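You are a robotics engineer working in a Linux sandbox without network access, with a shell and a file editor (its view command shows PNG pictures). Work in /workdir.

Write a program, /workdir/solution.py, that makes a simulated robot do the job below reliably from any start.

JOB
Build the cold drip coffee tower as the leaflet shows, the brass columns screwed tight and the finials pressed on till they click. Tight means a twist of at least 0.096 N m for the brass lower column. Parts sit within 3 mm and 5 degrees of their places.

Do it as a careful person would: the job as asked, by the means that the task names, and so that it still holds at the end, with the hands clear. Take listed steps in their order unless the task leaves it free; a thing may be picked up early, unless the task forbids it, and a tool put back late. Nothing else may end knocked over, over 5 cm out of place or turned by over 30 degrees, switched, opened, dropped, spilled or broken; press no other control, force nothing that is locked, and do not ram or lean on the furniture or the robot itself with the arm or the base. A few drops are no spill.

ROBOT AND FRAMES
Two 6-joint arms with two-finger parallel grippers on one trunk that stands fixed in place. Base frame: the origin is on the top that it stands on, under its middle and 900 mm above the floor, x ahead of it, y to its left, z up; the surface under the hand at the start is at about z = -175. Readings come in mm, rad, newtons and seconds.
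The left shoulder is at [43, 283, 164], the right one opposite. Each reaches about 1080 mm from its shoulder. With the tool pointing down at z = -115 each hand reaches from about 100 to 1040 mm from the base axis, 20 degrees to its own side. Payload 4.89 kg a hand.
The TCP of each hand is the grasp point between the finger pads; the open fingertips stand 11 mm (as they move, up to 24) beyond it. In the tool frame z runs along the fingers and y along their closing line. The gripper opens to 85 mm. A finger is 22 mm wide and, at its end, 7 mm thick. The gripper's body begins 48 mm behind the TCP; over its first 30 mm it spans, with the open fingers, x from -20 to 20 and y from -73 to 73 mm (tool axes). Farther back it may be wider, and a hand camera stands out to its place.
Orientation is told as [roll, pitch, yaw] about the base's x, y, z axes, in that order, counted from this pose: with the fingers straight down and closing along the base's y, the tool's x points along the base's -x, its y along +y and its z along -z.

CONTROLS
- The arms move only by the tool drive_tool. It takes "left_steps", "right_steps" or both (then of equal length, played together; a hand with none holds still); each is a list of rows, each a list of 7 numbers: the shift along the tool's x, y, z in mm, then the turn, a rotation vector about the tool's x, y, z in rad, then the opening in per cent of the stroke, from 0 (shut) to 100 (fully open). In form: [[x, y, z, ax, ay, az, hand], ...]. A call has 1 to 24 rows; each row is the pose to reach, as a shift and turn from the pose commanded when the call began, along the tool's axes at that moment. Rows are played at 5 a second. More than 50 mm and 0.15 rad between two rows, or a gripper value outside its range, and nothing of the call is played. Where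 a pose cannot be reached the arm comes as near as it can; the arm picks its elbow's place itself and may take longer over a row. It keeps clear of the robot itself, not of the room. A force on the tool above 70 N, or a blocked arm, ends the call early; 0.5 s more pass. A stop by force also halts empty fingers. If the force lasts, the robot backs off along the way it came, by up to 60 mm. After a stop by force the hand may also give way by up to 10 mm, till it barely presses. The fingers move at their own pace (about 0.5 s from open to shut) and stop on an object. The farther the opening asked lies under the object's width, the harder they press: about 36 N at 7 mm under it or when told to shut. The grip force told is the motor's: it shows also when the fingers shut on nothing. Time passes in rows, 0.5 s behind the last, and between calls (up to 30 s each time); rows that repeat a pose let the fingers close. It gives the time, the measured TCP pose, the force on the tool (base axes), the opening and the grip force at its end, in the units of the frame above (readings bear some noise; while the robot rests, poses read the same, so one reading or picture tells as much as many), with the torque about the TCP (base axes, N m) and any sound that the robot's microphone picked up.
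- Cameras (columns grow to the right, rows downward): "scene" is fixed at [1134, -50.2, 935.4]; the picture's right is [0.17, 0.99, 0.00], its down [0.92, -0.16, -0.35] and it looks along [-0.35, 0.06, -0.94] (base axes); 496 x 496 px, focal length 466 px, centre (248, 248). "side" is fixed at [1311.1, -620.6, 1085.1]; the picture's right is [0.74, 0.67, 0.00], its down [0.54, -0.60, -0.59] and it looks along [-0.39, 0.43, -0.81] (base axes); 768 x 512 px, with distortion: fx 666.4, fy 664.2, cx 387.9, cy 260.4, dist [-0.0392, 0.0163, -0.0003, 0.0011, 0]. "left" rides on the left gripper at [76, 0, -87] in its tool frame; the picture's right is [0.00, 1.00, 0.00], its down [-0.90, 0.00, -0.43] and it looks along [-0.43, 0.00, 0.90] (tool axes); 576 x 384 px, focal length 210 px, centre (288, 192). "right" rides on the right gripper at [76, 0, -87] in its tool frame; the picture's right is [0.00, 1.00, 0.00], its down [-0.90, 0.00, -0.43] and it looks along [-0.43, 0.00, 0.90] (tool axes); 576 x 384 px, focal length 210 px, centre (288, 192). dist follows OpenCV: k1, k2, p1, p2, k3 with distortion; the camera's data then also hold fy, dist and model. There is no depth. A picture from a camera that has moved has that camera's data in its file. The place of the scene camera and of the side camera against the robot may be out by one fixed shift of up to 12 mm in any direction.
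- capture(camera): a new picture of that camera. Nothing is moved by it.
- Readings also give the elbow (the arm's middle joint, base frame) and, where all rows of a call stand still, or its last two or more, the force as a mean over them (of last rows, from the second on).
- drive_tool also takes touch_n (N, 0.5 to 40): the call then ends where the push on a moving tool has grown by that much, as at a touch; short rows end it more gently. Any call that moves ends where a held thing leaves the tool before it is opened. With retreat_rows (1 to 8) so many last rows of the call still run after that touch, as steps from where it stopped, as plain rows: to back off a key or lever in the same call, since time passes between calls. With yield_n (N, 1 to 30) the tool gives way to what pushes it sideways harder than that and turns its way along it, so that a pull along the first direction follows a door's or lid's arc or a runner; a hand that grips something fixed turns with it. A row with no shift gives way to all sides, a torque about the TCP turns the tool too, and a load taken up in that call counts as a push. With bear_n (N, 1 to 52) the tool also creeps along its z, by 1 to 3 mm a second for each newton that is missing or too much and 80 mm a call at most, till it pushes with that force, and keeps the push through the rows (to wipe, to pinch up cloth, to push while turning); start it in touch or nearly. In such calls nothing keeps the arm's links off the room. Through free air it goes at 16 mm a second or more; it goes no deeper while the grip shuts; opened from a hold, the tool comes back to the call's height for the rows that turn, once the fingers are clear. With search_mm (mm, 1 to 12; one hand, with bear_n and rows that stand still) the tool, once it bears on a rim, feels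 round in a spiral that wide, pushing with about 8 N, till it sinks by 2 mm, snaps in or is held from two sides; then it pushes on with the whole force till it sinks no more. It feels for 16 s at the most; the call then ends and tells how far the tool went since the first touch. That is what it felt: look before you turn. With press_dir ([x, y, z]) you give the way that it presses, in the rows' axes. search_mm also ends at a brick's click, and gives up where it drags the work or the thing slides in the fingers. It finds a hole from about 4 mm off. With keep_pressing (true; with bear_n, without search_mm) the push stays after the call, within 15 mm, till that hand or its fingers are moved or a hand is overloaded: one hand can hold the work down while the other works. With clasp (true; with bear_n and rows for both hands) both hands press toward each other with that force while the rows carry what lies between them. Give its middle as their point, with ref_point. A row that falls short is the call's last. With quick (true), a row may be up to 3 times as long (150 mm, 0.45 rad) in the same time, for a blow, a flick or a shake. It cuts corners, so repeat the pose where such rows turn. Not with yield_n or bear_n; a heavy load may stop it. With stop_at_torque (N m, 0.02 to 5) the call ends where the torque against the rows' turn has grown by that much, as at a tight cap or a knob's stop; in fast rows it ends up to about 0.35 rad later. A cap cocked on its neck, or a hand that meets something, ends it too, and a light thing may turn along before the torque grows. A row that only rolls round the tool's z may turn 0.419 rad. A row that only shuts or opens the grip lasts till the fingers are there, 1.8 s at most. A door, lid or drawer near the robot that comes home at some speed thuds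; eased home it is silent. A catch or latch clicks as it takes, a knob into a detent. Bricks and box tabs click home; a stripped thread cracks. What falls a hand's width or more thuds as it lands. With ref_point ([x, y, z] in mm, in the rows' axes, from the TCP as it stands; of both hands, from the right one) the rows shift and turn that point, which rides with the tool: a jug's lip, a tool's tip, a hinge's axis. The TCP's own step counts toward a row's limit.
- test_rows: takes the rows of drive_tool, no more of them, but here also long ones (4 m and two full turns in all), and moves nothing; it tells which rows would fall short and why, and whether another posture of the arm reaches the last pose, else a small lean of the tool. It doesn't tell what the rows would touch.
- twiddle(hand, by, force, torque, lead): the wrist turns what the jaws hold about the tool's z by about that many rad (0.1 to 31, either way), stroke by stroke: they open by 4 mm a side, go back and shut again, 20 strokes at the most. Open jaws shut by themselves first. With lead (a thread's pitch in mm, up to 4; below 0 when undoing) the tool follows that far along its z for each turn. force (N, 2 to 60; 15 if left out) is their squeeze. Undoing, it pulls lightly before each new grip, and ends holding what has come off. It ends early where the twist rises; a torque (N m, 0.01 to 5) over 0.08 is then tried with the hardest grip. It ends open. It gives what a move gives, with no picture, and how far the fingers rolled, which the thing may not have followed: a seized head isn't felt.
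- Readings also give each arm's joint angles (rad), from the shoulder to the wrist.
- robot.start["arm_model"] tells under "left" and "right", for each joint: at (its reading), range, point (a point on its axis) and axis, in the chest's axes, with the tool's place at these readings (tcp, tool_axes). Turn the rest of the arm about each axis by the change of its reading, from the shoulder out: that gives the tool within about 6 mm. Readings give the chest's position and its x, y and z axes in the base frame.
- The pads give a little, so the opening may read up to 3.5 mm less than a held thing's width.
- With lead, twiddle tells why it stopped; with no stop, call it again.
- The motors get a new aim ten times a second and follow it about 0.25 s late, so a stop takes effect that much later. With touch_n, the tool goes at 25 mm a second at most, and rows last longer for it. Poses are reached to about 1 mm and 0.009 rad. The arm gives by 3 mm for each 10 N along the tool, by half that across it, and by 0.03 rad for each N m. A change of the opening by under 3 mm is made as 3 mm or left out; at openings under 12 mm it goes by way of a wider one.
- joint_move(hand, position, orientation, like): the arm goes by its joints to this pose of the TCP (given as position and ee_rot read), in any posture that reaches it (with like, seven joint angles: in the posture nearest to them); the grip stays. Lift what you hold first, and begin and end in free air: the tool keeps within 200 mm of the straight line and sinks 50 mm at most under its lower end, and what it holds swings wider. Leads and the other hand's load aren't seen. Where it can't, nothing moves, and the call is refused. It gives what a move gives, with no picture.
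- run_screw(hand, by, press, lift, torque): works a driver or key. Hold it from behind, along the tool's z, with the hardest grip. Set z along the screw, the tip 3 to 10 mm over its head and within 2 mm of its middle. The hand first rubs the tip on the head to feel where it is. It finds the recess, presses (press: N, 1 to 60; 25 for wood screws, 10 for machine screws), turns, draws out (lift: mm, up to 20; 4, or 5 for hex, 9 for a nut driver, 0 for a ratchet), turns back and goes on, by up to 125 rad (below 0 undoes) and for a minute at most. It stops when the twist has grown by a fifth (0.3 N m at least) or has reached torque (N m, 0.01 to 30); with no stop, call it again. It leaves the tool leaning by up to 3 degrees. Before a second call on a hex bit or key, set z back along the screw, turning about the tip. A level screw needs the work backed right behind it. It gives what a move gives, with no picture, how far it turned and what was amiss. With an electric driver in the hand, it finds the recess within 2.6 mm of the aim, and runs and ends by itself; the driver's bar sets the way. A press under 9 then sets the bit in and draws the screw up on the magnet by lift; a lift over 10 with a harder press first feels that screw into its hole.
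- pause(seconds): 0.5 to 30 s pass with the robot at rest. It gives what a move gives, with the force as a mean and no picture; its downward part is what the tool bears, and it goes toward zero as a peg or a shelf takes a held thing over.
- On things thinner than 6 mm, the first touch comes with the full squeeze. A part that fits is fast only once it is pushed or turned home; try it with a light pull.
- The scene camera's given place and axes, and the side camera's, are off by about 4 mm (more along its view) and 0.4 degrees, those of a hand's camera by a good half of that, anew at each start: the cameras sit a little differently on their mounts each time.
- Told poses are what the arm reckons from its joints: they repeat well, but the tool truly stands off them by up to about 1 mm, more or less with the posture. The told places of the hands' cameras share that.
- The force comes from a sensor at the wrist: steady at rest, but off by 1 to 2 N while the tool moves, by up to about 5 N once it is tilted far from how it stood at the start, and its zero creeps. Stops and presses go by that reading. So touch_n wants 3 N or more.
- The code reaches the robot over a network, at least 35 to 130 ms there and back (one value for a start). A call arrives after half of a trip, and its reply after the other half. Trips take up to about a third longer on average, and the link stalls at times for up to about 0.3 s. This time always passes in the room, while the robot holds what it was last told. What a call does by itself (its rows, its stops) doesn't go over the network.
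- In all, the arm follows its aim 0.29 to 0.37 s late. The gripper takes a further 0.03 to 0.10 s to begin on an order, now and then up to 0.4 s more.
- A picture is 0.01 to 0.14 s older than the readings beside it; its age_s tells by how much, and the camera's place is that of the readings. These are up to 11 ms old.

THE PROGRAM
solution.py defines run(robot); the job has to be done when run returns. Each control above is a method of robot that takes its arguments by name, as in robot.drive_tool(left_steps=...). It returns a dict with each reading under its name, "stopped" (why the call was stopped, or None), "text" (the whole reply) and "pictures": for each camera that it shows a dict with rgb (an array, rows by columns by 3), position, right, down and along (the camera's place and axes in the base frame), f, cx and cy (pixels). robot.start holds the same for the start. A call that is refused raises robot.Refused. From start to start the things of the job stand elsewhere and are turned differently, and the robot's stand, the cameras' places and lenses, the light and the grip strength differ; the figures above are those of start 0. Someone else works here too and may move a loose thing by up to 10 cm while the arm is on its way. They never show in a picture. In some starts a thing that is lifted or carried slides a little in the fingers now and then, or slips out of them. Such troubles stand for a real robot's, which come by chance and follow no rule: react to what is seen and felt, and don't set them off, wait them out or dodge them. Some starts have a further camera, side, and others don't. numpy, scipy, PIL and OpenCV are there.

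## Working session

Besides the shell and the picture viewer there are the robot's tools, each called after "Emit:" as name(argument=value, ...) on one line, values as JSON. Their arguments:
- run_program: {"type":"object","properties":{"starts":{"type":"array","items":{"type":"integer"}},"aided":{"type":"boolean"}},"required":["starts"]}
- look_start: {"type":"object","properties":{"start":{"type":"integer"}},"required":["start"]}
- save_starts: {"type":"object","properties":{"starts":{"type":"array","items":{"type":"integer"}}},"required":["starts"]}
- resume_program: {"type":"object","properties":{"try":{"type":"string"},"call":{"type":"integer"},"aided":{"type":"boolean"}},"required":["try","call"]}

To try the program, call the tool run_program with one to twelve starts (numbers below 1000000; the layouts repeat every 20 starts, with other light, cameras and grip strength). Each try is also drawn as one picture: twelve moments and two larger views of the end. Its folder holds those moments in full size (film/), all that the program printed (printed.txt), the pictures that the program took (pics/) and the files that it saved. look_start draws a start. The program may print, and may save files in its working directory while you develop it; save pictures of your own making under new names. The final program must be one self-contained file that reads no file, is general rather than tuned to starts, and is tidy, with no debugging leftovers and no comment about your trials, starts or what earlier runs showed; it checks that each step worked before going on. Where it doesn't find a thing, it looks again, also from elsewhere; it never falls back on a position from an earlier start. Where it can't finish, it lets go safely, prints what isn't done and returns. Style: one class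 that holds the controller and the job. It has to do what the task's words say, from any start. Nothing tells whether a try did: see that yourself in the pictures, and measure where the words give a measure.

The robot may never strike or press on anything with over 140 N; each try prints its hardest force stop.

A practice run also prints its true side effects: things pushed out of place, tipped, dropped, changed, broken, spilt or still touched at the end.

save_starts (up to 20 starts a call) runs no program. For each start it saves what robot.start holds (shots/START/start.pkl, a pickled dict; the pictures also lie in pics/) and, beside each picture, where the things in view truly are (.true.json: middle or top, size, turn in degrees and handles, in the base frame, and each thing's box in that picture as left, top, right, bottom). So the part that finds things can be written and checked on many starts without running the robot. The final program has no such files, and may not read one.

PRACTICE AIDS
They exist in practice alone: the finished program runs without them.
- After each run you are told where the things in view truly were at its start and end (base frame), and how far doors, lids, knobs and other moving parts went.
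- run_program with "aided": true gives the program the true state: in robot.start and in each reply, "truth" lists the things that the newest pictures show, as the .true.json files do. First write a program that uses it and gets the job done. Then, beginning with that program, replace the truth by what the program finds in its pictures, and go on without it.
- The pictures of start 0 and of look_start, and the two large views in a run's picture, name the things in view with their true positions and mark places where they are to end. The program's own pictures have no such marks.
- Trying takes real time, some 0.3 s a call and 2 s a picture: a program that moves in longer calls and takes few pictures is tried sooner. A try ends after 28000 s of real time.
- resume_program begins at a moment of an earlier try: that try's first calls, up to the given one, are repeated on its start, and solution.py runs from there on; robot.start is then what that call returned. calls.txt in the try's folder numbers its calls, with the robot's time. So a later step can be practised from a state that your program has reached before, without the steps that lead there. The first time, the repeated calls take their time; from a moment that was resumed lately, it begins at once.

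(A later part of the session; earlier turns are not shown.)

```bash
cd /workdir && wc -l dev/p*.py && cat dev/p1_shapes.py
```

```text
  477 dev/p1_shapes.py
  329 dev/p2_vision.py
  747 dev/p3_robot.py
 1553 total
"""Builds the cold drip coffee tower, step by step as its leaflet shows.

Parts are found by fitting their known outlines to the hand cameras' pictures. Lengths are in
mm, angles in rad; a pose is a position p and a rotation matrix R in the robot's base frame.
"""
from functools import lru_cache
from itertools import islice, product
from types import SimpleNamespace as Record

import cv2
import numpy as np
from scipy.optimize import least_squares
from scipy.spatial.distance import cdist
from scipy.spatial.transform import Rotation

UP = np.array([0.0, 0.0, 1.0])
TOOL_DOWN = np.diag([-1.0, 1.0, -1.0])
TABLE_Z = -175.0
TRAY_FLOOR = 4.0
TRAY_SIZE = np.array([303.0, 264.0, 13.4])
COLUMN_CIRCLE = 60.0
THIRD = 2 * np.pi / 3
RAY_STEPS = np.linspace(0, 1, 40)


# ---------------------------------------------------------------- geometry

def turn(rotvec):
    return Rotation.from_rotvec(rotvec).as_matrix()


def spin(angle):
    return turn(angle * UP)


def unit(vector):
    return vector / (np.linalg.norm(vector, axis=-1, keepdims=True) + 1e-9)


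def bearing(vector):
    return np.arctan2(vector[1], vector[0])


def heading(R):
    return bearing(R[:, 0])


def tilt(R):
    return np.arccos(np.clip(R[2, 2], -1, 1))


def angle_between(R, other):
    return Rotation.from_matrix(R.T @ other).magnitude()


def leaning(azimuth, angle):
    """The turn that leans the upright by the angle toward the azimuth."""
    return spin(azimuth) @ turn([0, angle, 0])


def at_height(p, z):
    return np.array([p[0], p[1], z])


def level_distance(a, b):
    return np.hypot(a[0] - b[0], a[1] - b[1])


def wrap(angle, period=2 * np.pi):
    return (angle + period / 2) % period - period / 2


def radial(angle):
    return np.stack([np.cos(angle), np.sin(angle), np.zeros_like(angle)], axis=-1)


def arc(centre, r, start=0.0, end=2 * np.pi):
    """Points and tangents of a level arc."""
    n = int(np.clip(r * (end - start) / 2.5, 10, 56))
    angles = start + (end - start) * (np.arange(n) + 0.5) / n
    return np.asarray(centre) + r * radial(angles), radial(angles + np.pi / 2)


def line(a, b):
    """Points and tangents of a straight edge."""
    a, b = np.asarray(a, float), np.asarray(b, float)
    length = np.linalg.norm(b - a)
    n = max(3, int(length / 3))
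    return a + (b - a) * (np.arange(n)[:, None] + 0.5) / n, np.tile((b - a) / length, (n, 1))


def ring(r, z, n=10):
    return r * radial(np.arange(n) * 2 * np.pi / n) + z * UP


def stack(*heights):
    return np.outer(heights, UP)


def rectangle(length, width, z, corner=0.0):
    """The four sides of a level rectangle, each cut short at its corners."""
    x, y = length / 2, width / 2
    return [edge for s in (-1, 1) for edge in (line((s * x, corner - y, z), (s * x, y - corner, z)),
                                               line((corner - x, s * y, z), (x - corner, s * y, z)))]


def grid(*axes):
    return np.stack(np.meshgrid(*axes, indexing="ij"), axis=-1).reshape(-1, len(axes))


def span(reach, step):
    return step * np.arange(-round(reach / step), round(reach / step) + 1)


# ---------------------------------------------------------------- the parts

def lathe(section, rims=(), at=(0, 0, 0), sides=True):
    """A turned solid: its (radius, height) section and the corners of it that show as rims."""
    section = np.array(section, float)
    radius, top = section.max(axis=0)
    solid = np.zeros((int(4 * top) + 8, int(8 * radius) + 16), np.uint8)
    middle = solid.shape[1] // 2
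    for side in (-1, 1):
        cv2.fillPoly(solid, [np.int32(np.round(section * [4 * side, 4] + [middle, 4]))], 1)
    solid = cv2.erode(solid, np.ones((5, 5), np.uint8))[:, middle:]
    walls = [(a, b) for a, b in zip(section, section[1:]) if sides and b[1] > a[1] + 4]
    levels = [level for a, b in zip(section, section[1:])
              for level in np.linspace(a, b, int(np.linalg.norm(b - a) / 5) + 2)[1:]]
    return Record(section=section, rims=section[list(rims)], walls=walls, solid=solid > 0,
                  skin=np.vstack([ring(r, z, 8 + int(r)) for r, z in levels]) + at,
                  at=np.array(at, float), radius=radius, top=top)


def resting_tilts(piece):
    """The tilts at which a turned solid can lie on a flat top, and the one at which it tips over."""
    rows, radii = np.nonzero(piece.solid)
    r, z = (piece.section - [0, np.average(rows, weights=radii + 0.5) / 4 - 1]).T
    tilts = np.radians(np.arange(181))
    lift = (np.outer(np.sin(tilts), r) - np.outer(np.cos(tilts), z)).max(axis=1)
    lowest = [k for k in range(181) if lift[k] == lift[max(k - 8, 0):k + 9].min()]
    return tilts[lowest], tilts[np.argmax(np.diff(lift) < 0)]


def shape(pieces, colour, core, curves=(), period=None, rest=TRAY_FLOOR, clear=False):
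    """colour: HSV bounds of the points in core; period: the turn after which it looks the same;
    rest: how high over the table its underside waits; clear: what lies behind it shows through."""
    body = pieces[0]
    widest = body.section[body.section[:, 0] > body.radius - 0.5, 1]
    tilts, tipping = resting_tilts(body)
    return Record(pieces=pieces, colour=colour, core=np.array(core, float), curves=list(curves),
                  period=period, rest=rest, clear=clear, tilts=[0.0] if period else list(tilts),
                  tipping=tipping, waist=widest.mean(), skin=np.vstack([s.skin for s in pieces]),
                  height=max(s.at[2] + s.top for s in pieces),
                  radius=max(np.hypot(*s.at[:2]) + s.radius for s in pieces))


def edges_only(curves):
    return Record(pieces=[], curves=curves, period=2 * np.pi, height=0.0)


def column_places():
    return COLUMN_CIRCLE * radial(THIRD * np.arange(3))


def column(shoulder, top, colour):
    section = [(0, 0), (8.8, 0), (8.8, shoulder), (4.7, shoulder), (4.7, top - 2), (3, top), (0, top)]
    return shape([lathe(section, (1, 2, 4))], colour, stack(*np.linspace(5, top - 8, 14)))


def base_shape():
    plate = lathe([(0, 0), (82, 0), (82, 18), (80, 20), (0, 20)], sides=False)
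    collar = lathe([(30.3, 0), (36, 0), (36, 6), (32.3, 6)], (0, 1, 2, 3), (0, 0, 20))
    studs = [lathe([(0, 0), (3, 0), (3, 11), (2, 12), (0, 12)], (1, 2), at + 20 * UP)
             for at in column_places()]
    label = [(points - [60, 0, 0], tangents) for points, tangents in rectangle(13.2, 50.2, 20.3)]
    return shape([plate, collar] + studs, ((28, 55), (0.1, 0.6), (0.55, 1)), ring(34.2, 26, 16),
                 label, 2 * np.pi, 0.0)


def shelf_shape():
    pieces = [lathe([(18.7, 0), (41, 0), (41, 8), (18.7, 8)], (3,), sides=False)]
    curves = []
    for k, at in enumerate(column_places()):
        angle, out, side = k * THIRD, at / COLUMN_CIRCLE, 13.4 * radial(k * THIRD + np.pi / 2)
        pieces.append(lathe([(5.4, 0), (13.4, 0), (13.4, 8), (5.4, 8)], (3,), at, False))
        pieces.append(lathe([(0, 0), (10, 0), (10, 8), (0, 8)], (), 44 * out, False))
        curves += [arc(at + 8 * UP, 13.4, angle - 1.5, angle + 1.5),
                   arc(8 * UP, 41, angle + 0.37, angle + THIRD - 0.37)]
        curves += [line(40 * out + s * side + 8 * UP, at + s * side + 8 * UP) for s in (-1, 1)]
    return shape(pieces, WALNUT, ring(30, 8, 12), curves, THIRD, TRAY_FLOOR + 12)


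WALNUT = ((14, 34), (0.26, 0.62), (0.15, 0.85))
BRASS = ((33, 64), (0.42, 1), (0.2, 1))
SHAPES = {
    "base": base_shape(),
    "shelf": shelf_shape(),
    "tray": edges_only([edge for d in (-3, 3) for edge in rectangle(*TRAY_SIZE + [d, d, 0], 18)]),
    "brass column": column(95, 116, BRASS),
    "black column": column(80, 97, ((-180, 360), (0, 0.42), (0, 0.55))),
    "finial": shape(
        [lathe([(0, 13), (5, 13), (5.7, 0), (9.3, 0), (9.3, 15.7), (4.9, 20.3), (0, 20.3)], (2, 3, 4, 5))],
        ((33, 64), (0.33, 1), (0.2, 1)), np.vstack([ring(6, 5, 5), ring(6, 14, 5)])),
    "carafe": shape(
        [lathe([(0, 0), (29.5, 0), (29.5, 37), (21, 55), (21, 65), (17.5, 65), (17.5, 55), (0, 55)],
               (1, 4, 5))],
        ((-180, 360), (0, 0.3), (0.42, 1)), np.vstack([ring(19, 65), ring(12, 50, 5)]), clear=True),
    "funnel": shape(
        [lathe([(0, 0), (15, 0), (16, 8), (23.5, 8), (23.5, 20), (20.4, 20), (5, 3), (0, 3)],
               (1, 3, 4, 5))],
        ((212, 232), (0.48, 1), (0.15, 1)), np.vstack([ring(19, 18), ring(11, 12, 5)])),
    "cup": shape(
        [lathe([(0, 0), (17, 0), (17, 13.5), (26.6, 13.5), (27, 59), (24, 59), (24, 17.5), (0, 17.5)],
               (1, 3, 4, 5))],
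        ((16, 38), (0.47, 1), (0.25, 1)), np.vstack([ring(16, 22), ring(16, 42)]), clear=True),
    "chamber": shape(
        [lathe([(0, 0), (17, 0), (17, 13.5), (29.5, 13.5), (29.5, 70), (26.5, 70), (26.5, 17.5),
                (0, 17.5)], (1, 3, 4, 5))],
        ((198, 216), (0.26, 0.64), (0.3, 1)), np.vstack([ring(18, 22), ring(18, 50)]), clear=True),
    "valve": shape(
        [lathe([(0, 0), (11, 0), (11, 11), (5.8, 11), (5.8, 42), (4.8, 43), (0, 43)], (1, 2, 4))],
        ((-15, 12), (0.4, 1), (0.2, 1)), np.vstack([ring(7, 7, 6), stack(16, 24, 32, 39)])),
    "filter": shape(
        [lathe([(0, 0), (21.5, 0), (23, 1.5), (23, 5), (6, 5), (6, 31), (5, 32), (0, 32)],
               (2, 3, 5))],
        ((-180, 360), (0, 0.13), (0.74, 1)), ring(16, 5, 12)),
    "spreader": shape(
        [lathe([(0, 0), (23, 0), (23, 6), (27, 6), (27, 9), (7, 9), (7, 22), (6, 23), (0, 23)],
               (1, 3, 4, 5, 6))],
        ((-180, 360), (0, 0.17), (0.3, 1)), np.vstack([ring(23.5, 9), ring(15, 9)])),
    "lid": shape(
        [lathe([(0, 0), (25.5, 0), (25.5, 6), (29.5, 6), (29.5, 11), (9, 11), (9, 24), (7.5, 25.5),
                (0, 25.5)], (1, 3, 4, 5, 6))],
        WALNUT, np.vstack([ring(24, 11), ring(13, 11, 5)])),
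}
TRAY_COLOURS = {"right": ((62, 140), (0.12, 0.55), (0.3, 1)),
                "left": ((150, 260), (0.03, 0.3), (0.25, 0.9))}


def thing(kind, p, R=None):
    return Record(kind=kind, shape=SHAPES[kind], p=np.array(p, float),
                  R=np.eye(3) if R is None else R, examined=False)


def moved(item, shift, R=None, about=None):
    """A copy of the thing, turned by R about a point (its own origin if none), then shifted."""
    R = np.eye(3) if R is None else R
    about = item.p if about is None else about
    return Record(**{**vars(item), "p": about + R @ (item.p - about) + shift, "R": R @ item.R})


def skin_of(item):
    return item.p + item.shape.skin @ item.R.T


def top_of(item):
    return skin_of(item)[:, 2].max()


def bottom_of(item):
    return skin_of(item)[:, 2].min()


def middle_of(item):
    return item.p + item.shape.height / 2 * item.R[:, 2]


def resting(kind, R, place):
    """A thing in the attitude R, its middle over the place and its lowest point level with it."""
    item = thing(kind, np.zeros(3), R)
    return moved(item, place - at_height(middle_of(item), bottom_of(item)))


def without(items, item):
    return [other for other in items if other is not item]


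def pixels(image, uv):
    cols = np.clip(np.rint(uv[..., 0]), 0, image.shape[1] - 1).astype(int)
    rows = np.clip(np.rint(uv[..., 1]), 0, image.shape[0] - 1).astype(int)
    return image[rows, cols]


def behind(points, eye, piece):
    """Which of the points, given in the frame of the piece's part, it hides from the eye."""
    start, ray = points - piece.at, unit(eye - points)
    to_middle, reach = piece.top / 2 * UP - start, np.hypot(piece.radius, piece.top / 2)
    closest = (to_middle * ray).sum(axis=1, keepdims=True)
    hit = np.linalg.norm(to_middle - closest * ray, axis=1) < reach
    if hit.any():
        first, last = (np.maximum(closest[hit] + way, 0.7) for way in (-reach, reach))
        path = start[hit, None] + (first + (last - first) * RAY_STEPS)[..., None] * ray[hit, None]
        cells = np.stack([np.hypot(path[..., 0], path[..., 1]), path[..., 2] + 1], axis=-1)
        hit[hit] = pixels(piece.solid, 4 * cells).any(axis=1)
    return hit


def unhidden(points, eye, items):
    seen = np.ones(len(points), bool)
    for item in items:
        local, local_eye = (points - item.p) @ item.R, (eye - item.p) @ item.R
        for piece in item.shape.pieces:
            seen &= ~behind(local, local_eye, piece)
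    return seen


def outline(item, eye, others=()):
    """Points and tangents of the thing's edges that can be seen from the eye, one to a pixel."""
    curves = list(item.shape.curves)
    for piece in item.shape.pieces:
        curves += [arc(piece.at + z * UP, r) for r, z in piece.rims]
        x, y, z = (eye - item.p) @ item.R - piece.at
        for (r0, z0), (r1, z1) in piece.walls:
            cos = (r0 + (z - z0) * (r1 - r0) / (z1 - z0)) / max(np.hypot(x, y), 1e-6)
            for side in (-1, 1) if abs(cos) < 1 else ():
                out = radial(np.arctan2(y, x) + side * np.arccos(cos))
                curves.append(line(piece.at + r0 * out + z0 * UP, piece.at + r1 * out + z1 * UP))
    points = np.vstack([c[0] for c in curves]) @ item.R.T + item.p
    tangents = np.vstack([c[1] for c in curves]) @ item.R.T
    seen = np.flatnonzero(unhidden(points, eye, [item, *others]))
    cells = np.rint(150 * unit(points[seen] - eye)) @ [1, 400, 160000]
    seen = seen[np.unique(cells, return_index=True)[1]]
    return points[seen], tangents[seen]


def merged(items, eye):
    """One rigid thing made of all the edges of the items that can be seen from the eye."""
    origin = items[0].p
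    edges = [outline(item, eye, without(items, item)) for item in items]
    form = edges_only([(points - origin, tangents) for points, tangents in edges])
    return Record(shape=form, p=origin, R=np.eye(3))


# ---------------------------------------------------------------- the hand and its room

SIDE = {"left": 1, "right": -1}
OTHER = {"left": "right", "right": "left"}
STROKE = 85.0
ARM_AXIS = np.array([60.0, 420.0, 164.0])
ARM_REACH = 808.0
LENS = np.array([75.7, 0.0, -87.4])
LENS_AXES = np.array([[0, 1, 0], [-0.90264, 0, -0.43039], [-0.43039, 0, 0.90264]])
LENS_BOX = ((54, -22, -110), (100, 22, -66))


def tool_down(yaw, pitch=0.0):
    return leaning(yaw, pitch) @ TOOL_DOWN


def yaw_of(R):
    return heading(R @ TOOL_DOWN)


def finger_reach(opening):
    """How far the fingertips stand beyond the TCP at this opening."""
    return 24.2 - 57.15 + np.sqrt(57.15 ** 2 - (opening / 2 - 6) ** 2)


def finger_boxes(opening):
    """Boxes (low corner, high corner) in the tool's frame that hold the fingers and the palm."""
    tip, half = finger_reach(opening), opening / 2
    boxes = [((-20, -73, -100), (20, 73, -48))]
    for low, high in (((-11.5, half, tip - 40), (11.5, half + 7, tip)),
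                      ((-7.5, half, tip - 40), (7.5, half + 14, tip - 5)),
                      ((-19.5, min(half, 8), -60), (19.5, half + 14, tip - 38)),
                      ((-14, half, -60), (14, half + 40, tip - 43))):
        boxes += [(low, high), ((low[0], -high[1], low[2]), (high[0], -low[1], high[2]))]
    return np.array(boxes, float)


@lru_cache
def gripper_balls(opening):
    """Balls (x, y, z, radius) in the tool's frame that make up the gripper and its camera."""
    balls = [grid([0], [0], np.arange(-110, -240, -20), [42])]
    for low, high in np.concatenate([finger_boxes(opening), [LENS_BOX]]):
        box = grid(*[np.linspace(a, b, int((b - a) / 5) + 2) for a, b in zip(low, high)], [0])
        balls.append(box[((box[:, :3] == low) | (box[:, :3] == high)).any(axis=1)])
    return np.vstack(balls)


def wrist_joints(hand, p, R):
    """The middles of the wrist's three joints, from the tool's end on, and the shoulder."""
    side, last = SIDE[hand], p - 242 * R[:, 2]
    axis = ARM_AXIS * [1, side, 1]
    across = radial(bearing(last - axis) + side * np.arcsin(134 / level_distance(last, axis)) + np.pi / 2)
    middle = last + 100 * unit(np.cross(across, R[:, 2]))
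    return last, middle, middle + 127 * side * across, axis - 134 * side * across


def within_reach(hand, p, R, spare=6.0):
    """Whether the arm is long enough for the pose and its last joint can turn that far."""
    last, middle, _, shoulder = wrist_joints(hand, p, R)
    rolled = np.arccos(np.clip(unit(middle - last) @ R[:, 0], -1, 1))
    return np.linalg.norm(middle - shoulder) < ARM_REACH - spare and rolled < 2.8 and abs(yaw_of(R)) < 2.7


def reaching(hand, place, spare):
    """This hand if it reaches the place with so much to spare or is the nearer, else the other."""
    return hand if place[1] * SIDE[hand] > 0 or within_reach(hand, place, TOOL_DOWN, spare) else OTHER[hand]


def drawn_in(hand, p, R):
    """The pose, drawn level toward the shoulder where the arm is too short for it."""
    _, middle, _, shoulder = wrist_joints(hand, p, R)
    excess = level_distance(middle, shoulder) - np.sqrt(ARM_REACH ** 2 - (middle - shoulder)[2] ** 2)
    return p - max(excess, 0) * unit(at_height(middle - shoulder, 0)), R


def in_steps(start, stops, pace):
    """Poses along straight lines from the start through the stops, each a row from the last."""
    path = []
    for (p0, R0), (p, R) in zip([start, *stops], stops):
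        swing = Rotation.from_matrix(R0.T @ R).as_rotvec()
        n = int(np.ceil(max(1, np.linalg.norm(p - p0) / pace, np.linalg.norm(swing) / 0.145) - 1e-6))
        path += [(p0 + (p - p0) * k / n, R0 @ turn(swing * k / n)) for k in range(1, n + 1)]
    return path


def hand_balls(hand, p, R, opening):
    """Balls (x, y, z, radius) that make up the gripper and the wrist at a pose."""
    balls = gripper_balls(opening).copy()
    balls[:, :3] = balls[:, :3] @ R.T + p
    last, middle, first, _ = wrist_joints(hand, p, R)
    wrist = np.vstack([np.linspace(last, middle, 3), np.linspace(middle, first, 4)])
    return np.vstack([balls, np.column_stack([wrist, np.full(len(wrist), 58.0)])])


def posts_of(items):
    """Upright posts (x, y, radius, top) that hold the things."""
    posts = [np.zeros((0, 4))]
    for item in items:
        if tilt(item.R) > 0.1:
            posts.append(np.insert(skin_of(item), 2, 1.0, axis=1))
            continue
        for piece in item.shape.pieces:
            r, z = piece.section[piece.section[:, 0] > 0].T
            posts.append(np.insert(item.p + (piece.at + stack(*z)) @ item.R.T, 2, r, axis=1))
    return np.vstack(posts)


def clearance(balls, posts, enough=12.0):
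    """The least gap between balls and posts, up to enough. A gap in height counts fourfold."""
    gap, lowest = enough, balls[:, 2] - balls[:, 3]
    for band in np.array_split(posts[np.argsort(posts[:, 3])], 8):
        low = lowest < band[:, 3].max(initial=-np.inf) + enough / 4
        aside = cdist(balls[low, :2], band[:, :2]) - band[:, 2] - balls[low, 3:]
        gap = np.maximum(aside, 4 * (lowest[low, None] - band[:, 3])).min(initial=gap)
    return gap


def tray_posts(tray, beside):
    """Posts for a tray's rim and floor and for what stands beside it, given in the tray's frame."""
    rim = np.vstack([points for points, _ in rectangle(*TRAY_SIZE)])
    posts = np.vstack([np.insert(rim, 2, 3.5, axis=1), beside,
                       grid(span(120, 30), span(105, 35), [25], [TRAY_FLOOR])])
    posts[:, [0, 1, 3]] = posts[:, [0, 1, 3]] @ tray.R.T + tray.p
    return posts


def option(p, R, width, opening, cost, then=()):
    """A pose for the hand, which needs room there open and shut, and at the poses that follow."""
    return Record(p=p, R=R, width=width, opening=opening, cost=cost,
                  stances=[(p, R, width), (p, R, opening), *then])


def roomiest(hand, options, posts, roomy=10.0):
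    """The option that gives the hand most room between the posts at the least cost."""
    best, best_merit = None, -np.inf
    for pose in sorted(options, key=lambda pose: pose.cost):
        if roomy - pose.cost > best_merit and all(within_reach(hand, p, R) for p, R, _ in pose.stances):
            pose.room = min(clearance(hand_balls(hand, *stance), posts, roomy) for stance in pose.stances)
            merit = pose.room + 8 * min(pose.room - 2, 0) - pose.cost
            if merit > best_merit:
                best, best_merit = pose, merit
    if best is None:
        raise RuntimeError(f"a part lies beyond the reach of the {hand} hand")
    return best
```

```bash
cd /workdir && cat dev/p2_vision.py
```

```text
# ---------------------------------------------------------------- pictures

def make_view(picture, mount=np.zeros(6)):
    """Prepares a picture for fitting; mount is the shift and turn of the camera in its own axes."""
    rgb = picture["rgb"].astype(np.float32) / 255
    left, _, right = np.linalg.svd(np.array([picture[k] for k in ("right", "down", "along")]))
    lab = cv2.cvtColor(rgb, cv2.COLOR_RGB2Lab)
    soft = cv2.GaussianBlur(lab, (0, 0), 0.7)
    du, dv = (cv2.Sobel(soft, cv2.CV_32F, i, 1 - i, scale=1 / 8) for i in (1, 0))
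    uu, vv, uv = (du * du).sum(axis=2), (dv * dv).sum(axis=2), (du * dv).sum(axis=2)
    hsv = cv2.cvtColor(cv2.GaussianBlur(rgb, (0, 0), 0.6), cv2.COLOR_RGB2HSV)
    hsv[..., 0] -= 360 * (hsv[..., 0] > 330)
    free = np.zeros(rgb.shape[:2], np.uint8)
    free[3:-3, 3:-3] = 1
    view = Record(told_eye=np.array(picture["position"], float), told_axes=left @ right,
                  f=picture["f"], centre=np.array([picture["cx"], picture["cy"]]) - 0.5,
                  lab=lab, hsv=hsv, free=free,
                  grain=np.dstack([uu - vv, 2 * uv]) / (uu + vv + 3.0)[..., None])
    return remounted(view, mount)


def remounted(view, mount):
    return Record(**{**vars(view), "eye": view.told_eye + mount[:3] @ view.told_axes,
                     "axes": turn(mount[3:]) @ view.told_axes})


def project(view, points):
    seen = (points - view.eye) @ view.axes.T
    return view.centre + view.f * seen[..., :2] / np.maximum(seen[..., 2:], 5.0)


def on_level(view, uv, z):
    """Where the rays of pixels meet the level z."""
    rays = np.column_stack([(uv - view.centre) / view.f, np.ones(len(uv))]) @ view.axes
    return view.eye + rays * (z - view.eye[2]) / rays[:, 2:]


def normals(view, points, tangents):
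    return unit(project(view, points + 0.1 * tangents) - project(view, points))[..., ::-1] * [1, -1]


def cover(view, points):
    """Takes what lies behind the convex hull of the points out of the view."""
    hull = cv2.convexHull(np.int32(np.clip(project(view, points), -4000, 4000)))
    cv2.fillConvexPoly(view.free, hull, 0)
    cv2.polylines(view.free, [hull], True, 0, 3)


def cover_thing(view, item):
    for piece in item.shape.pieces:
        cover(view, item.p + piece.skin @ item.R.T)


def cover_edges(view, item, others=()):
    points, tangents = outline(item, view.eye, others)
    ends = project(view, points[:, None] + tangents[:, None] * [[-1.5], [1.5]])
    cv2.polylines(view.free, list(np.int32(np.clip(np.rint(ends), -9, 4000))), False, 0, 2)


def rub_out(view, item):
    """Takes a known thing out of the view, but for a flat top on which something may lie."""
    if item.shape.period:
        cover_edges(view, item)
    else:
        cover_thing(view, item)


def in_sight(view, item, others=()):
    """The share of the thing's outline that lies open in the view."""
    points = outline(item, view.eye, others)[0]
    return pixels(view.free, project(view, points)).sum() / max(len(outline(item, view.eye)[0]), 1)


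def coloured(view, bounds):
    low, high = np.array(bounds, np.float32).T
    return ((view.hsv >= low) & (view.hsv <= high)).all(axis=2)


def edge_scores(view, points, tangents, shifts):
    """For each shift of an outline, how well the picture's edges run along it (up to 1)."""
    n = normals(view, points + shifts.mean(axis=0), tangents)
    wanted = np.column_stack([n[:, 0] ** 2 - n[:, 1] ** 2, 2 * n[:, 0] * n[:, 1]])
    uv = project(view, points + shifts[:, None])
    free = pixels(view.free, uv)
    agreement = (pixels(view.grain, uv) * wanted).sum(axis=2)
    return (agreement * free).sum(axis=1) / np.maximum(free.sum(axis=1), 0.5 * len(points) + 1)


def nearest_edges(view, uv, n, reach):
    """Where an edge crosses the normal of each outline pixel, and which of them have one."""
    if not len(uv):
        return uv, np.zeros(0, bool)
    steps = np.arange(-reach - 0.75, reach + 0.76, 0.25)
    profile = 0
    for aside in (-1, 0, 1):
        at = uv[:, None] + steps[:, None] * n[:, None] + aside * (n[:, None, ::-1] * [1, -1])
        profile = profile + cv2.remap(view.lab, at.astype(np.float32), None, cv2.INTER_CUBIC) / 3
    slope, steps = np.linalg.norm(profile[:, 4:] - profile[:, :-4], axis=2), steps[3:-3]
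    before, here, after = slope[:, :-2], slope[:, 1:-1], slope[:, 2:]
    merit = here * (here >= before) * (here > after) * np.exp(-0.5 * (steps / reach) ** 2)
    best = np.arange(len(uv)), merit.argmax(axis=1)
    bend = np.minimum(before[best] - 2 * here[best] + after[best], -1e-6)
    offset = steps[best[1]] + np.clip(0.125 * (before[best] - after[best]) / bend, -0.25, 0.25)
    return uv + offset[:, None] * n, merit[best] > 2.0


def solve(scene, spread, others=(), reaches=(3, 2, 1.5, 1.5)):
    """Fits outlines to edges. scene(x) lists (view, thing) pairs for the unknowns x, which are
    expected within spread of zero. Returns x and the share of the outline that met an edge."""
    spread = np.asarray(spread, float)
    x, share = np.zeros(len(spread)), 0.0
    for reach in reaches:
        matches, total = [], 0
        for view, item in scene(x):
            points, tangents = outline(item, view.eye, others)
            seen = pixels(view.free, project(view, points)) > 0
            points, n = points[seen], normals(view, points[seen], tangents[seen])
            edges, found = nearest_edges(view, project(view, points), n, reach)
            matches.append(((points[found] - item.p) @ item.R, edges[found], n[found]))
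            total += len(points)
        if total < 12:
            return x, 0.0

        def misses(x):
            return np.concatenate([((project(view, local @ item.R.T + item.p) - edges) * n).sum(axis=1)
                                   for (view, item), (local, edges, n) in zip(scene(x), matches)])

        miss = misses(x)
        slopes = np.column_stack([misses(x + step) - miss for step in np.diag(spread / 100)]) * 100
        change = np.zeros(len(x))
        for _ in range(6):
            weight = 2.0 / (1 + ((miss + slopes @ change) / (0.25 * reach)) ** 2)
            change = -np.linalg.solve((slopes.T * weight) @ slopes + np.eye(len(x)),
                                      (slopes.T * weight) @ miss + x / spread)
        x = x + change * spread
        share = (np.abs(miss + slopes @ change) < 0.7).sum() / total
    return x, share


def settle(views, item, freedoms, others=()):
    """Fits a thing's pose. freedoms: rows of (shift, rotation vector), each as long as expected."""
    freedoms = np.array(freedoms, float)

    def posed(x):
        return moved(item, x @ freedoms[:, :3], turn(x @ freedoms[:, 3:]), middle_of(item))

    x, share = solve(lambda x: [(view, posed(x)) for view in views], np.ones(len(freedoms)), others)
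    return posed(x), share


def apart(view, item, other):
    """By how many pixels the outlines of two poses of a thing lie apart in the view."""
    points, tangents = outline(item, view.eye)
    steps = project(view, (points - item.p) @ item.R @ other.R.T + other.p) - project(view, points)
    across = np.abs((steps * normals(view, points, tangents)).sum(axis=1))
    return np.percentile(across * pixels(view.free, project(view, points)), 90)


STILL = np.zeros((1, 3))
ON_LEVEL = np.diag([3, 3, 0, 0, 0, 0.05])[[0, 1, 5]]
ANY_WAY = np.diag([3, 3, 3, 0.1, 0.1, 0.1])


def level_shifts(reach, step):
    return grid(span(reach, step), span(reach, step), [0.0])


def best_shift(views, item, shifts, turns=STILL, others=()):
    """The thing at that shift and turn where its outline meets most edges, and its score."""
    best, best_score = item, -1.0
    for rotvec in turns:
        turned = moved(item, 0, turn(rotvec), middle_of(item))
        scores = np.mean([edge_scores(view, *outline(turned, view.eye, others), shifts)
                          for view in views], axis=0)
        if scores.max() > best_score:
            best, best_score = moved(turned, shifts[scores.argmax()]), scores.max()
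    return best, best_score


def near(view, item, reach, others=()):
    """Roughly where the view shows a thing that is within reach of its last place."""
    turns = stack(*span(0.07, 0.035)) if item.shape.period else STILL
    return best_shift([view], item, level_shifts(reach, 1.0), turns, others)[0]


def follow(view, item, reach, others=()):
    """Fits a thing near its last place. Returns it and the share of its outline that was met."""
    return settle([view], near(view, item, reach, others), ON_LEVEL, others)


def sight(view, item):
    """Fits a standing thing as one view shows it, however far off the camera's told place is."""
    ray = unit(item.p - view.eye)
    fits = [settle([view], near(view, moved(item, depth * ray), 10), [*ON_LEVEL, (*4 * ray, 0, 0, 0)])
            for depth in (-9, -3, 3, 9)]
    return max(fits, key=lambda fit: fit[1])[0]


def colour_share(view, item, shifts, mask):
    uv = project(view, item.shape.core @ item.R.T + item.p + shifts[:, None])
    free = pixels(view.free, uv)
    return (pixels(mask, uv) * free).sum(axis=1) / np.maximum(free.sum(axis=1), 0.6 * uv.shape[1])


def likeness(view, item):
    """How far the view shows the thing's colour in its place (0 to 1)."""
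    if item.shape.clear:
        return 1.0
    return min(colour_share(view, item, STILL, coloured(view, item.shape.colour))[0] / 0.7, 1.0)


def rated(views, item, others=(), freedoms=ON_LEVEL):
    """The thing fitted where it is, with the trust that the pictures give it (0 to 1)."""
    item, share = settle(views, item, freedoms, others)
    score = best_shift(views, item, STILL, others=others)[1]
    item.trust = max(likeness(view, item) for view in views) * np.sqrt(share * max(score, 0.0))
    return item


def support(view, item, others):
    """How much edge in the view the thing's pose explains beyond what chance would."""
    points, tangents = outline(item, view.eye, others)
    seen = pixels(view.free, project(view, points)) > 0
    length = np.linalg.norm(project(view, points + tangents) - project(view, points), axis=1)[seen].sum()
    return (edge_scores(view, points[seen], tangents[seen], STILL)[0] - 0.3) * length


def attitudes(kind, angle, z):
    """A thing resting at this tilt on the level z, turned to all sides."""
    turns = int(np.clip(0.55 * SHAPES[kind].height, 20, 64)) if np.sin(angle) > 0.01 else 1
    return [resting(kind, leaning(2 * np.pi * k / turns, angle), z * UP) for k in range(turns)]


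def detect(view, poses, centre, reach, most):
    """The likeliest places, best first, within reach of the centre, of a thing in one of the poses."""
    form = poses[0].shape
    mask = coloured(view, form.colour) | form.clear
    tile, hits = grid(np.arange(-24, 24, 2.0), np.arange(-24, 24, 2.0), [0.0]), [np.zeros((1, 5))]
    for k, pose in enumerate(poses):
        for middle in at_height(centre, 0) + level_shifts(reach, 48.0):
            item = moved(pose, middle)
            colour = colour_share(view, item, tile, mask)
            shifts, colour = tile[colour > 0.55], colour[colour > 0.55]
            if len(shifts):
                points, tangents = outline(item, view.eye)
                if form.period:
                    round_part = np.linalg.norm((points - item.p) @ item.R[:, :2], axis=1) < 41.5
                    points, tangents = points[round_part], tangents[round_part]
                scores = edge_scores(view, points, tangents, shifts) * np.minimum(1, colour / 0.8)
                hits.append(np.column_stack([scores, np.full(len(scores), k), middle + shifts])[scores > 0.2])
    hits, found = np.vstack(hits), []
    while len(found) < most and hits[:, 0].any():
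        _, k, *place = hits[hits[:, 0].argmax()]
        hits[np.linalg.norm(hits[:, 2:] - place, axis=1) < form.radius + 4, 0] = 0
        item = moved(poses[int(k)], place)
        turns = np.outer(np.arange(0, form.period or 0.04, 0.04), item.R[:, 2])
        found.append(rated([view], best_shift([view], item, level_shifts(2, 1.0), turns)[0]))
    return sorted(found, key=lambda item: -item.trust)


def standing(view, kind, table_z, most):
    """The likeliest places in the view of things of a kind that wait on the table."""
    poses = attitudes(kind, 0.0, table_z + SHAPES[kind].rest)
    return detect(view, poses, view.eye + [50, 0, 0], 240, most)


def refine(views, item, others):
    """Fits a thing that is only roughly known, in place and attitude, to several views."""
    for axis in np.vstack([np.eye(3), np.eye(3) / 2]):
        item = best_shift(views, item, grid(*[span(3, 1.5)] * 3), np.outer(span(0.24, 0.08), axis), others)[0]
    return rated(views, item, others, ANY_WAY)


def recognise(views, hunch, others, table_z):
    """Works out from several views how a thing lies that is suspected in about this place."""
    def merit(item):
        shown = sum(support(view, item, others) * (0.5 + 0.5 * likeness(view, item)) for view in views)
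        return shown * (1 - 0.02 * tilt(item.R)) - 20 * max(table_z - 2.5 - bottom_of(item), 0)

    form, guesses = hunch.shape, [hunch]
    slants = [a for a in np.arange(0.35, 1.5 if form.period else 3.0, 0.35)
              if np.abs(np.subtract(form.tilts, a)).min() > 0.17]
    for angle in form.tilts + slants:
        poses = attitudes(hunch.kind, angle, bottom_of(hunch))
        for view in views[:2 if angle in slants else 4]:
            guesses += detect(view, poses, middle_of(hunch), 0, 1)
    around = grid(span(16, 2), span(16, 2), span(24, 2))
    guesses = sorted((best_shift(views, guess, around, others=others)[0] for guess in guesses), key=merit)
    distinct = [guess for k, guess in enumerate(guesses)
                if all(angle_between(guess.R, better.R) > 0.1 for better in guesses[k + 1:])]
    item = max((refine(views, guess, others) for guess in distinct[-8:]), key=merit)
    off = min(np.subtract(form.tilts, tilt(item.R)), key=abs)
    level = moved(item, 0, turn(off * unit(np.cross(UP, item.R[:, 2]))), middle_of(item))
    level = rated(views, level, others, ANY_WAY[[0, 1, 2, 5]])
    return level if level.trust > item.trust - 0.04 and abs(off) < 0.15 else item


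def fit_mount(views, base):
    """From several views of the base: how the camera sits, where the base stands, and the share
    of its outline that is then met."""
    spread = np.array([2.5, 2.5, 4] + [0.004] * 3 + [8, 8, 1.0, 0.05])
    marks = ring(COLUMN_CIRCLE, 20, 6)

    def scene(x):
        item = moved(base, x[6:9], spin(x[9]))
        return [(remounted(view, x[:6]), item) for view in views]

    def marked(pairs):
        return np.ravel([project(view, marks @ item.R.T + item.p) for view, item in pairs])

    sighted = marked([(view, sight(view, base)) for view in views])
    rough = spread * least_squares(lambda x: np.append(2 * (marked(scene(x * spread)) - sighted), x),
                                   np.zeros(len(spread)), loss="soft_l1").x
    x, share = solve(lambda x: scene(rough + x), spread)
    return (rough + x)[:6], scene(rough + x)[0][1], share


def find_tray(view, bounds, table_z):
    """The tray of this colour, or None."""
    mask = np.uint8(coloured(view, bounds)) * view.free
    blobs, _ = cv2.findContours(mask, cv2.RETR_EXTERNAL, cv2.CHAIN_APPROX_NONE)
    if not blobs:
        return None
    border = on_level(view, max(blobs, key=cv2.contourArea)[:, 0], table_z + TRAY_SIZE[2])
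    tray = thing("tray", [*cv2.minAreaRect(np.float32(border[:, :2]))[0], table_z])
    tray = best_shift([view], tray, level_shifts(33, 3), stack(*span(0.4, 0.02)))[0]
    tray, score = best_shift([view], tray, level_shifts(3, 0.5), stack(*span(0.02, 0.004)))
    return tray if score > 0.5 else None
```

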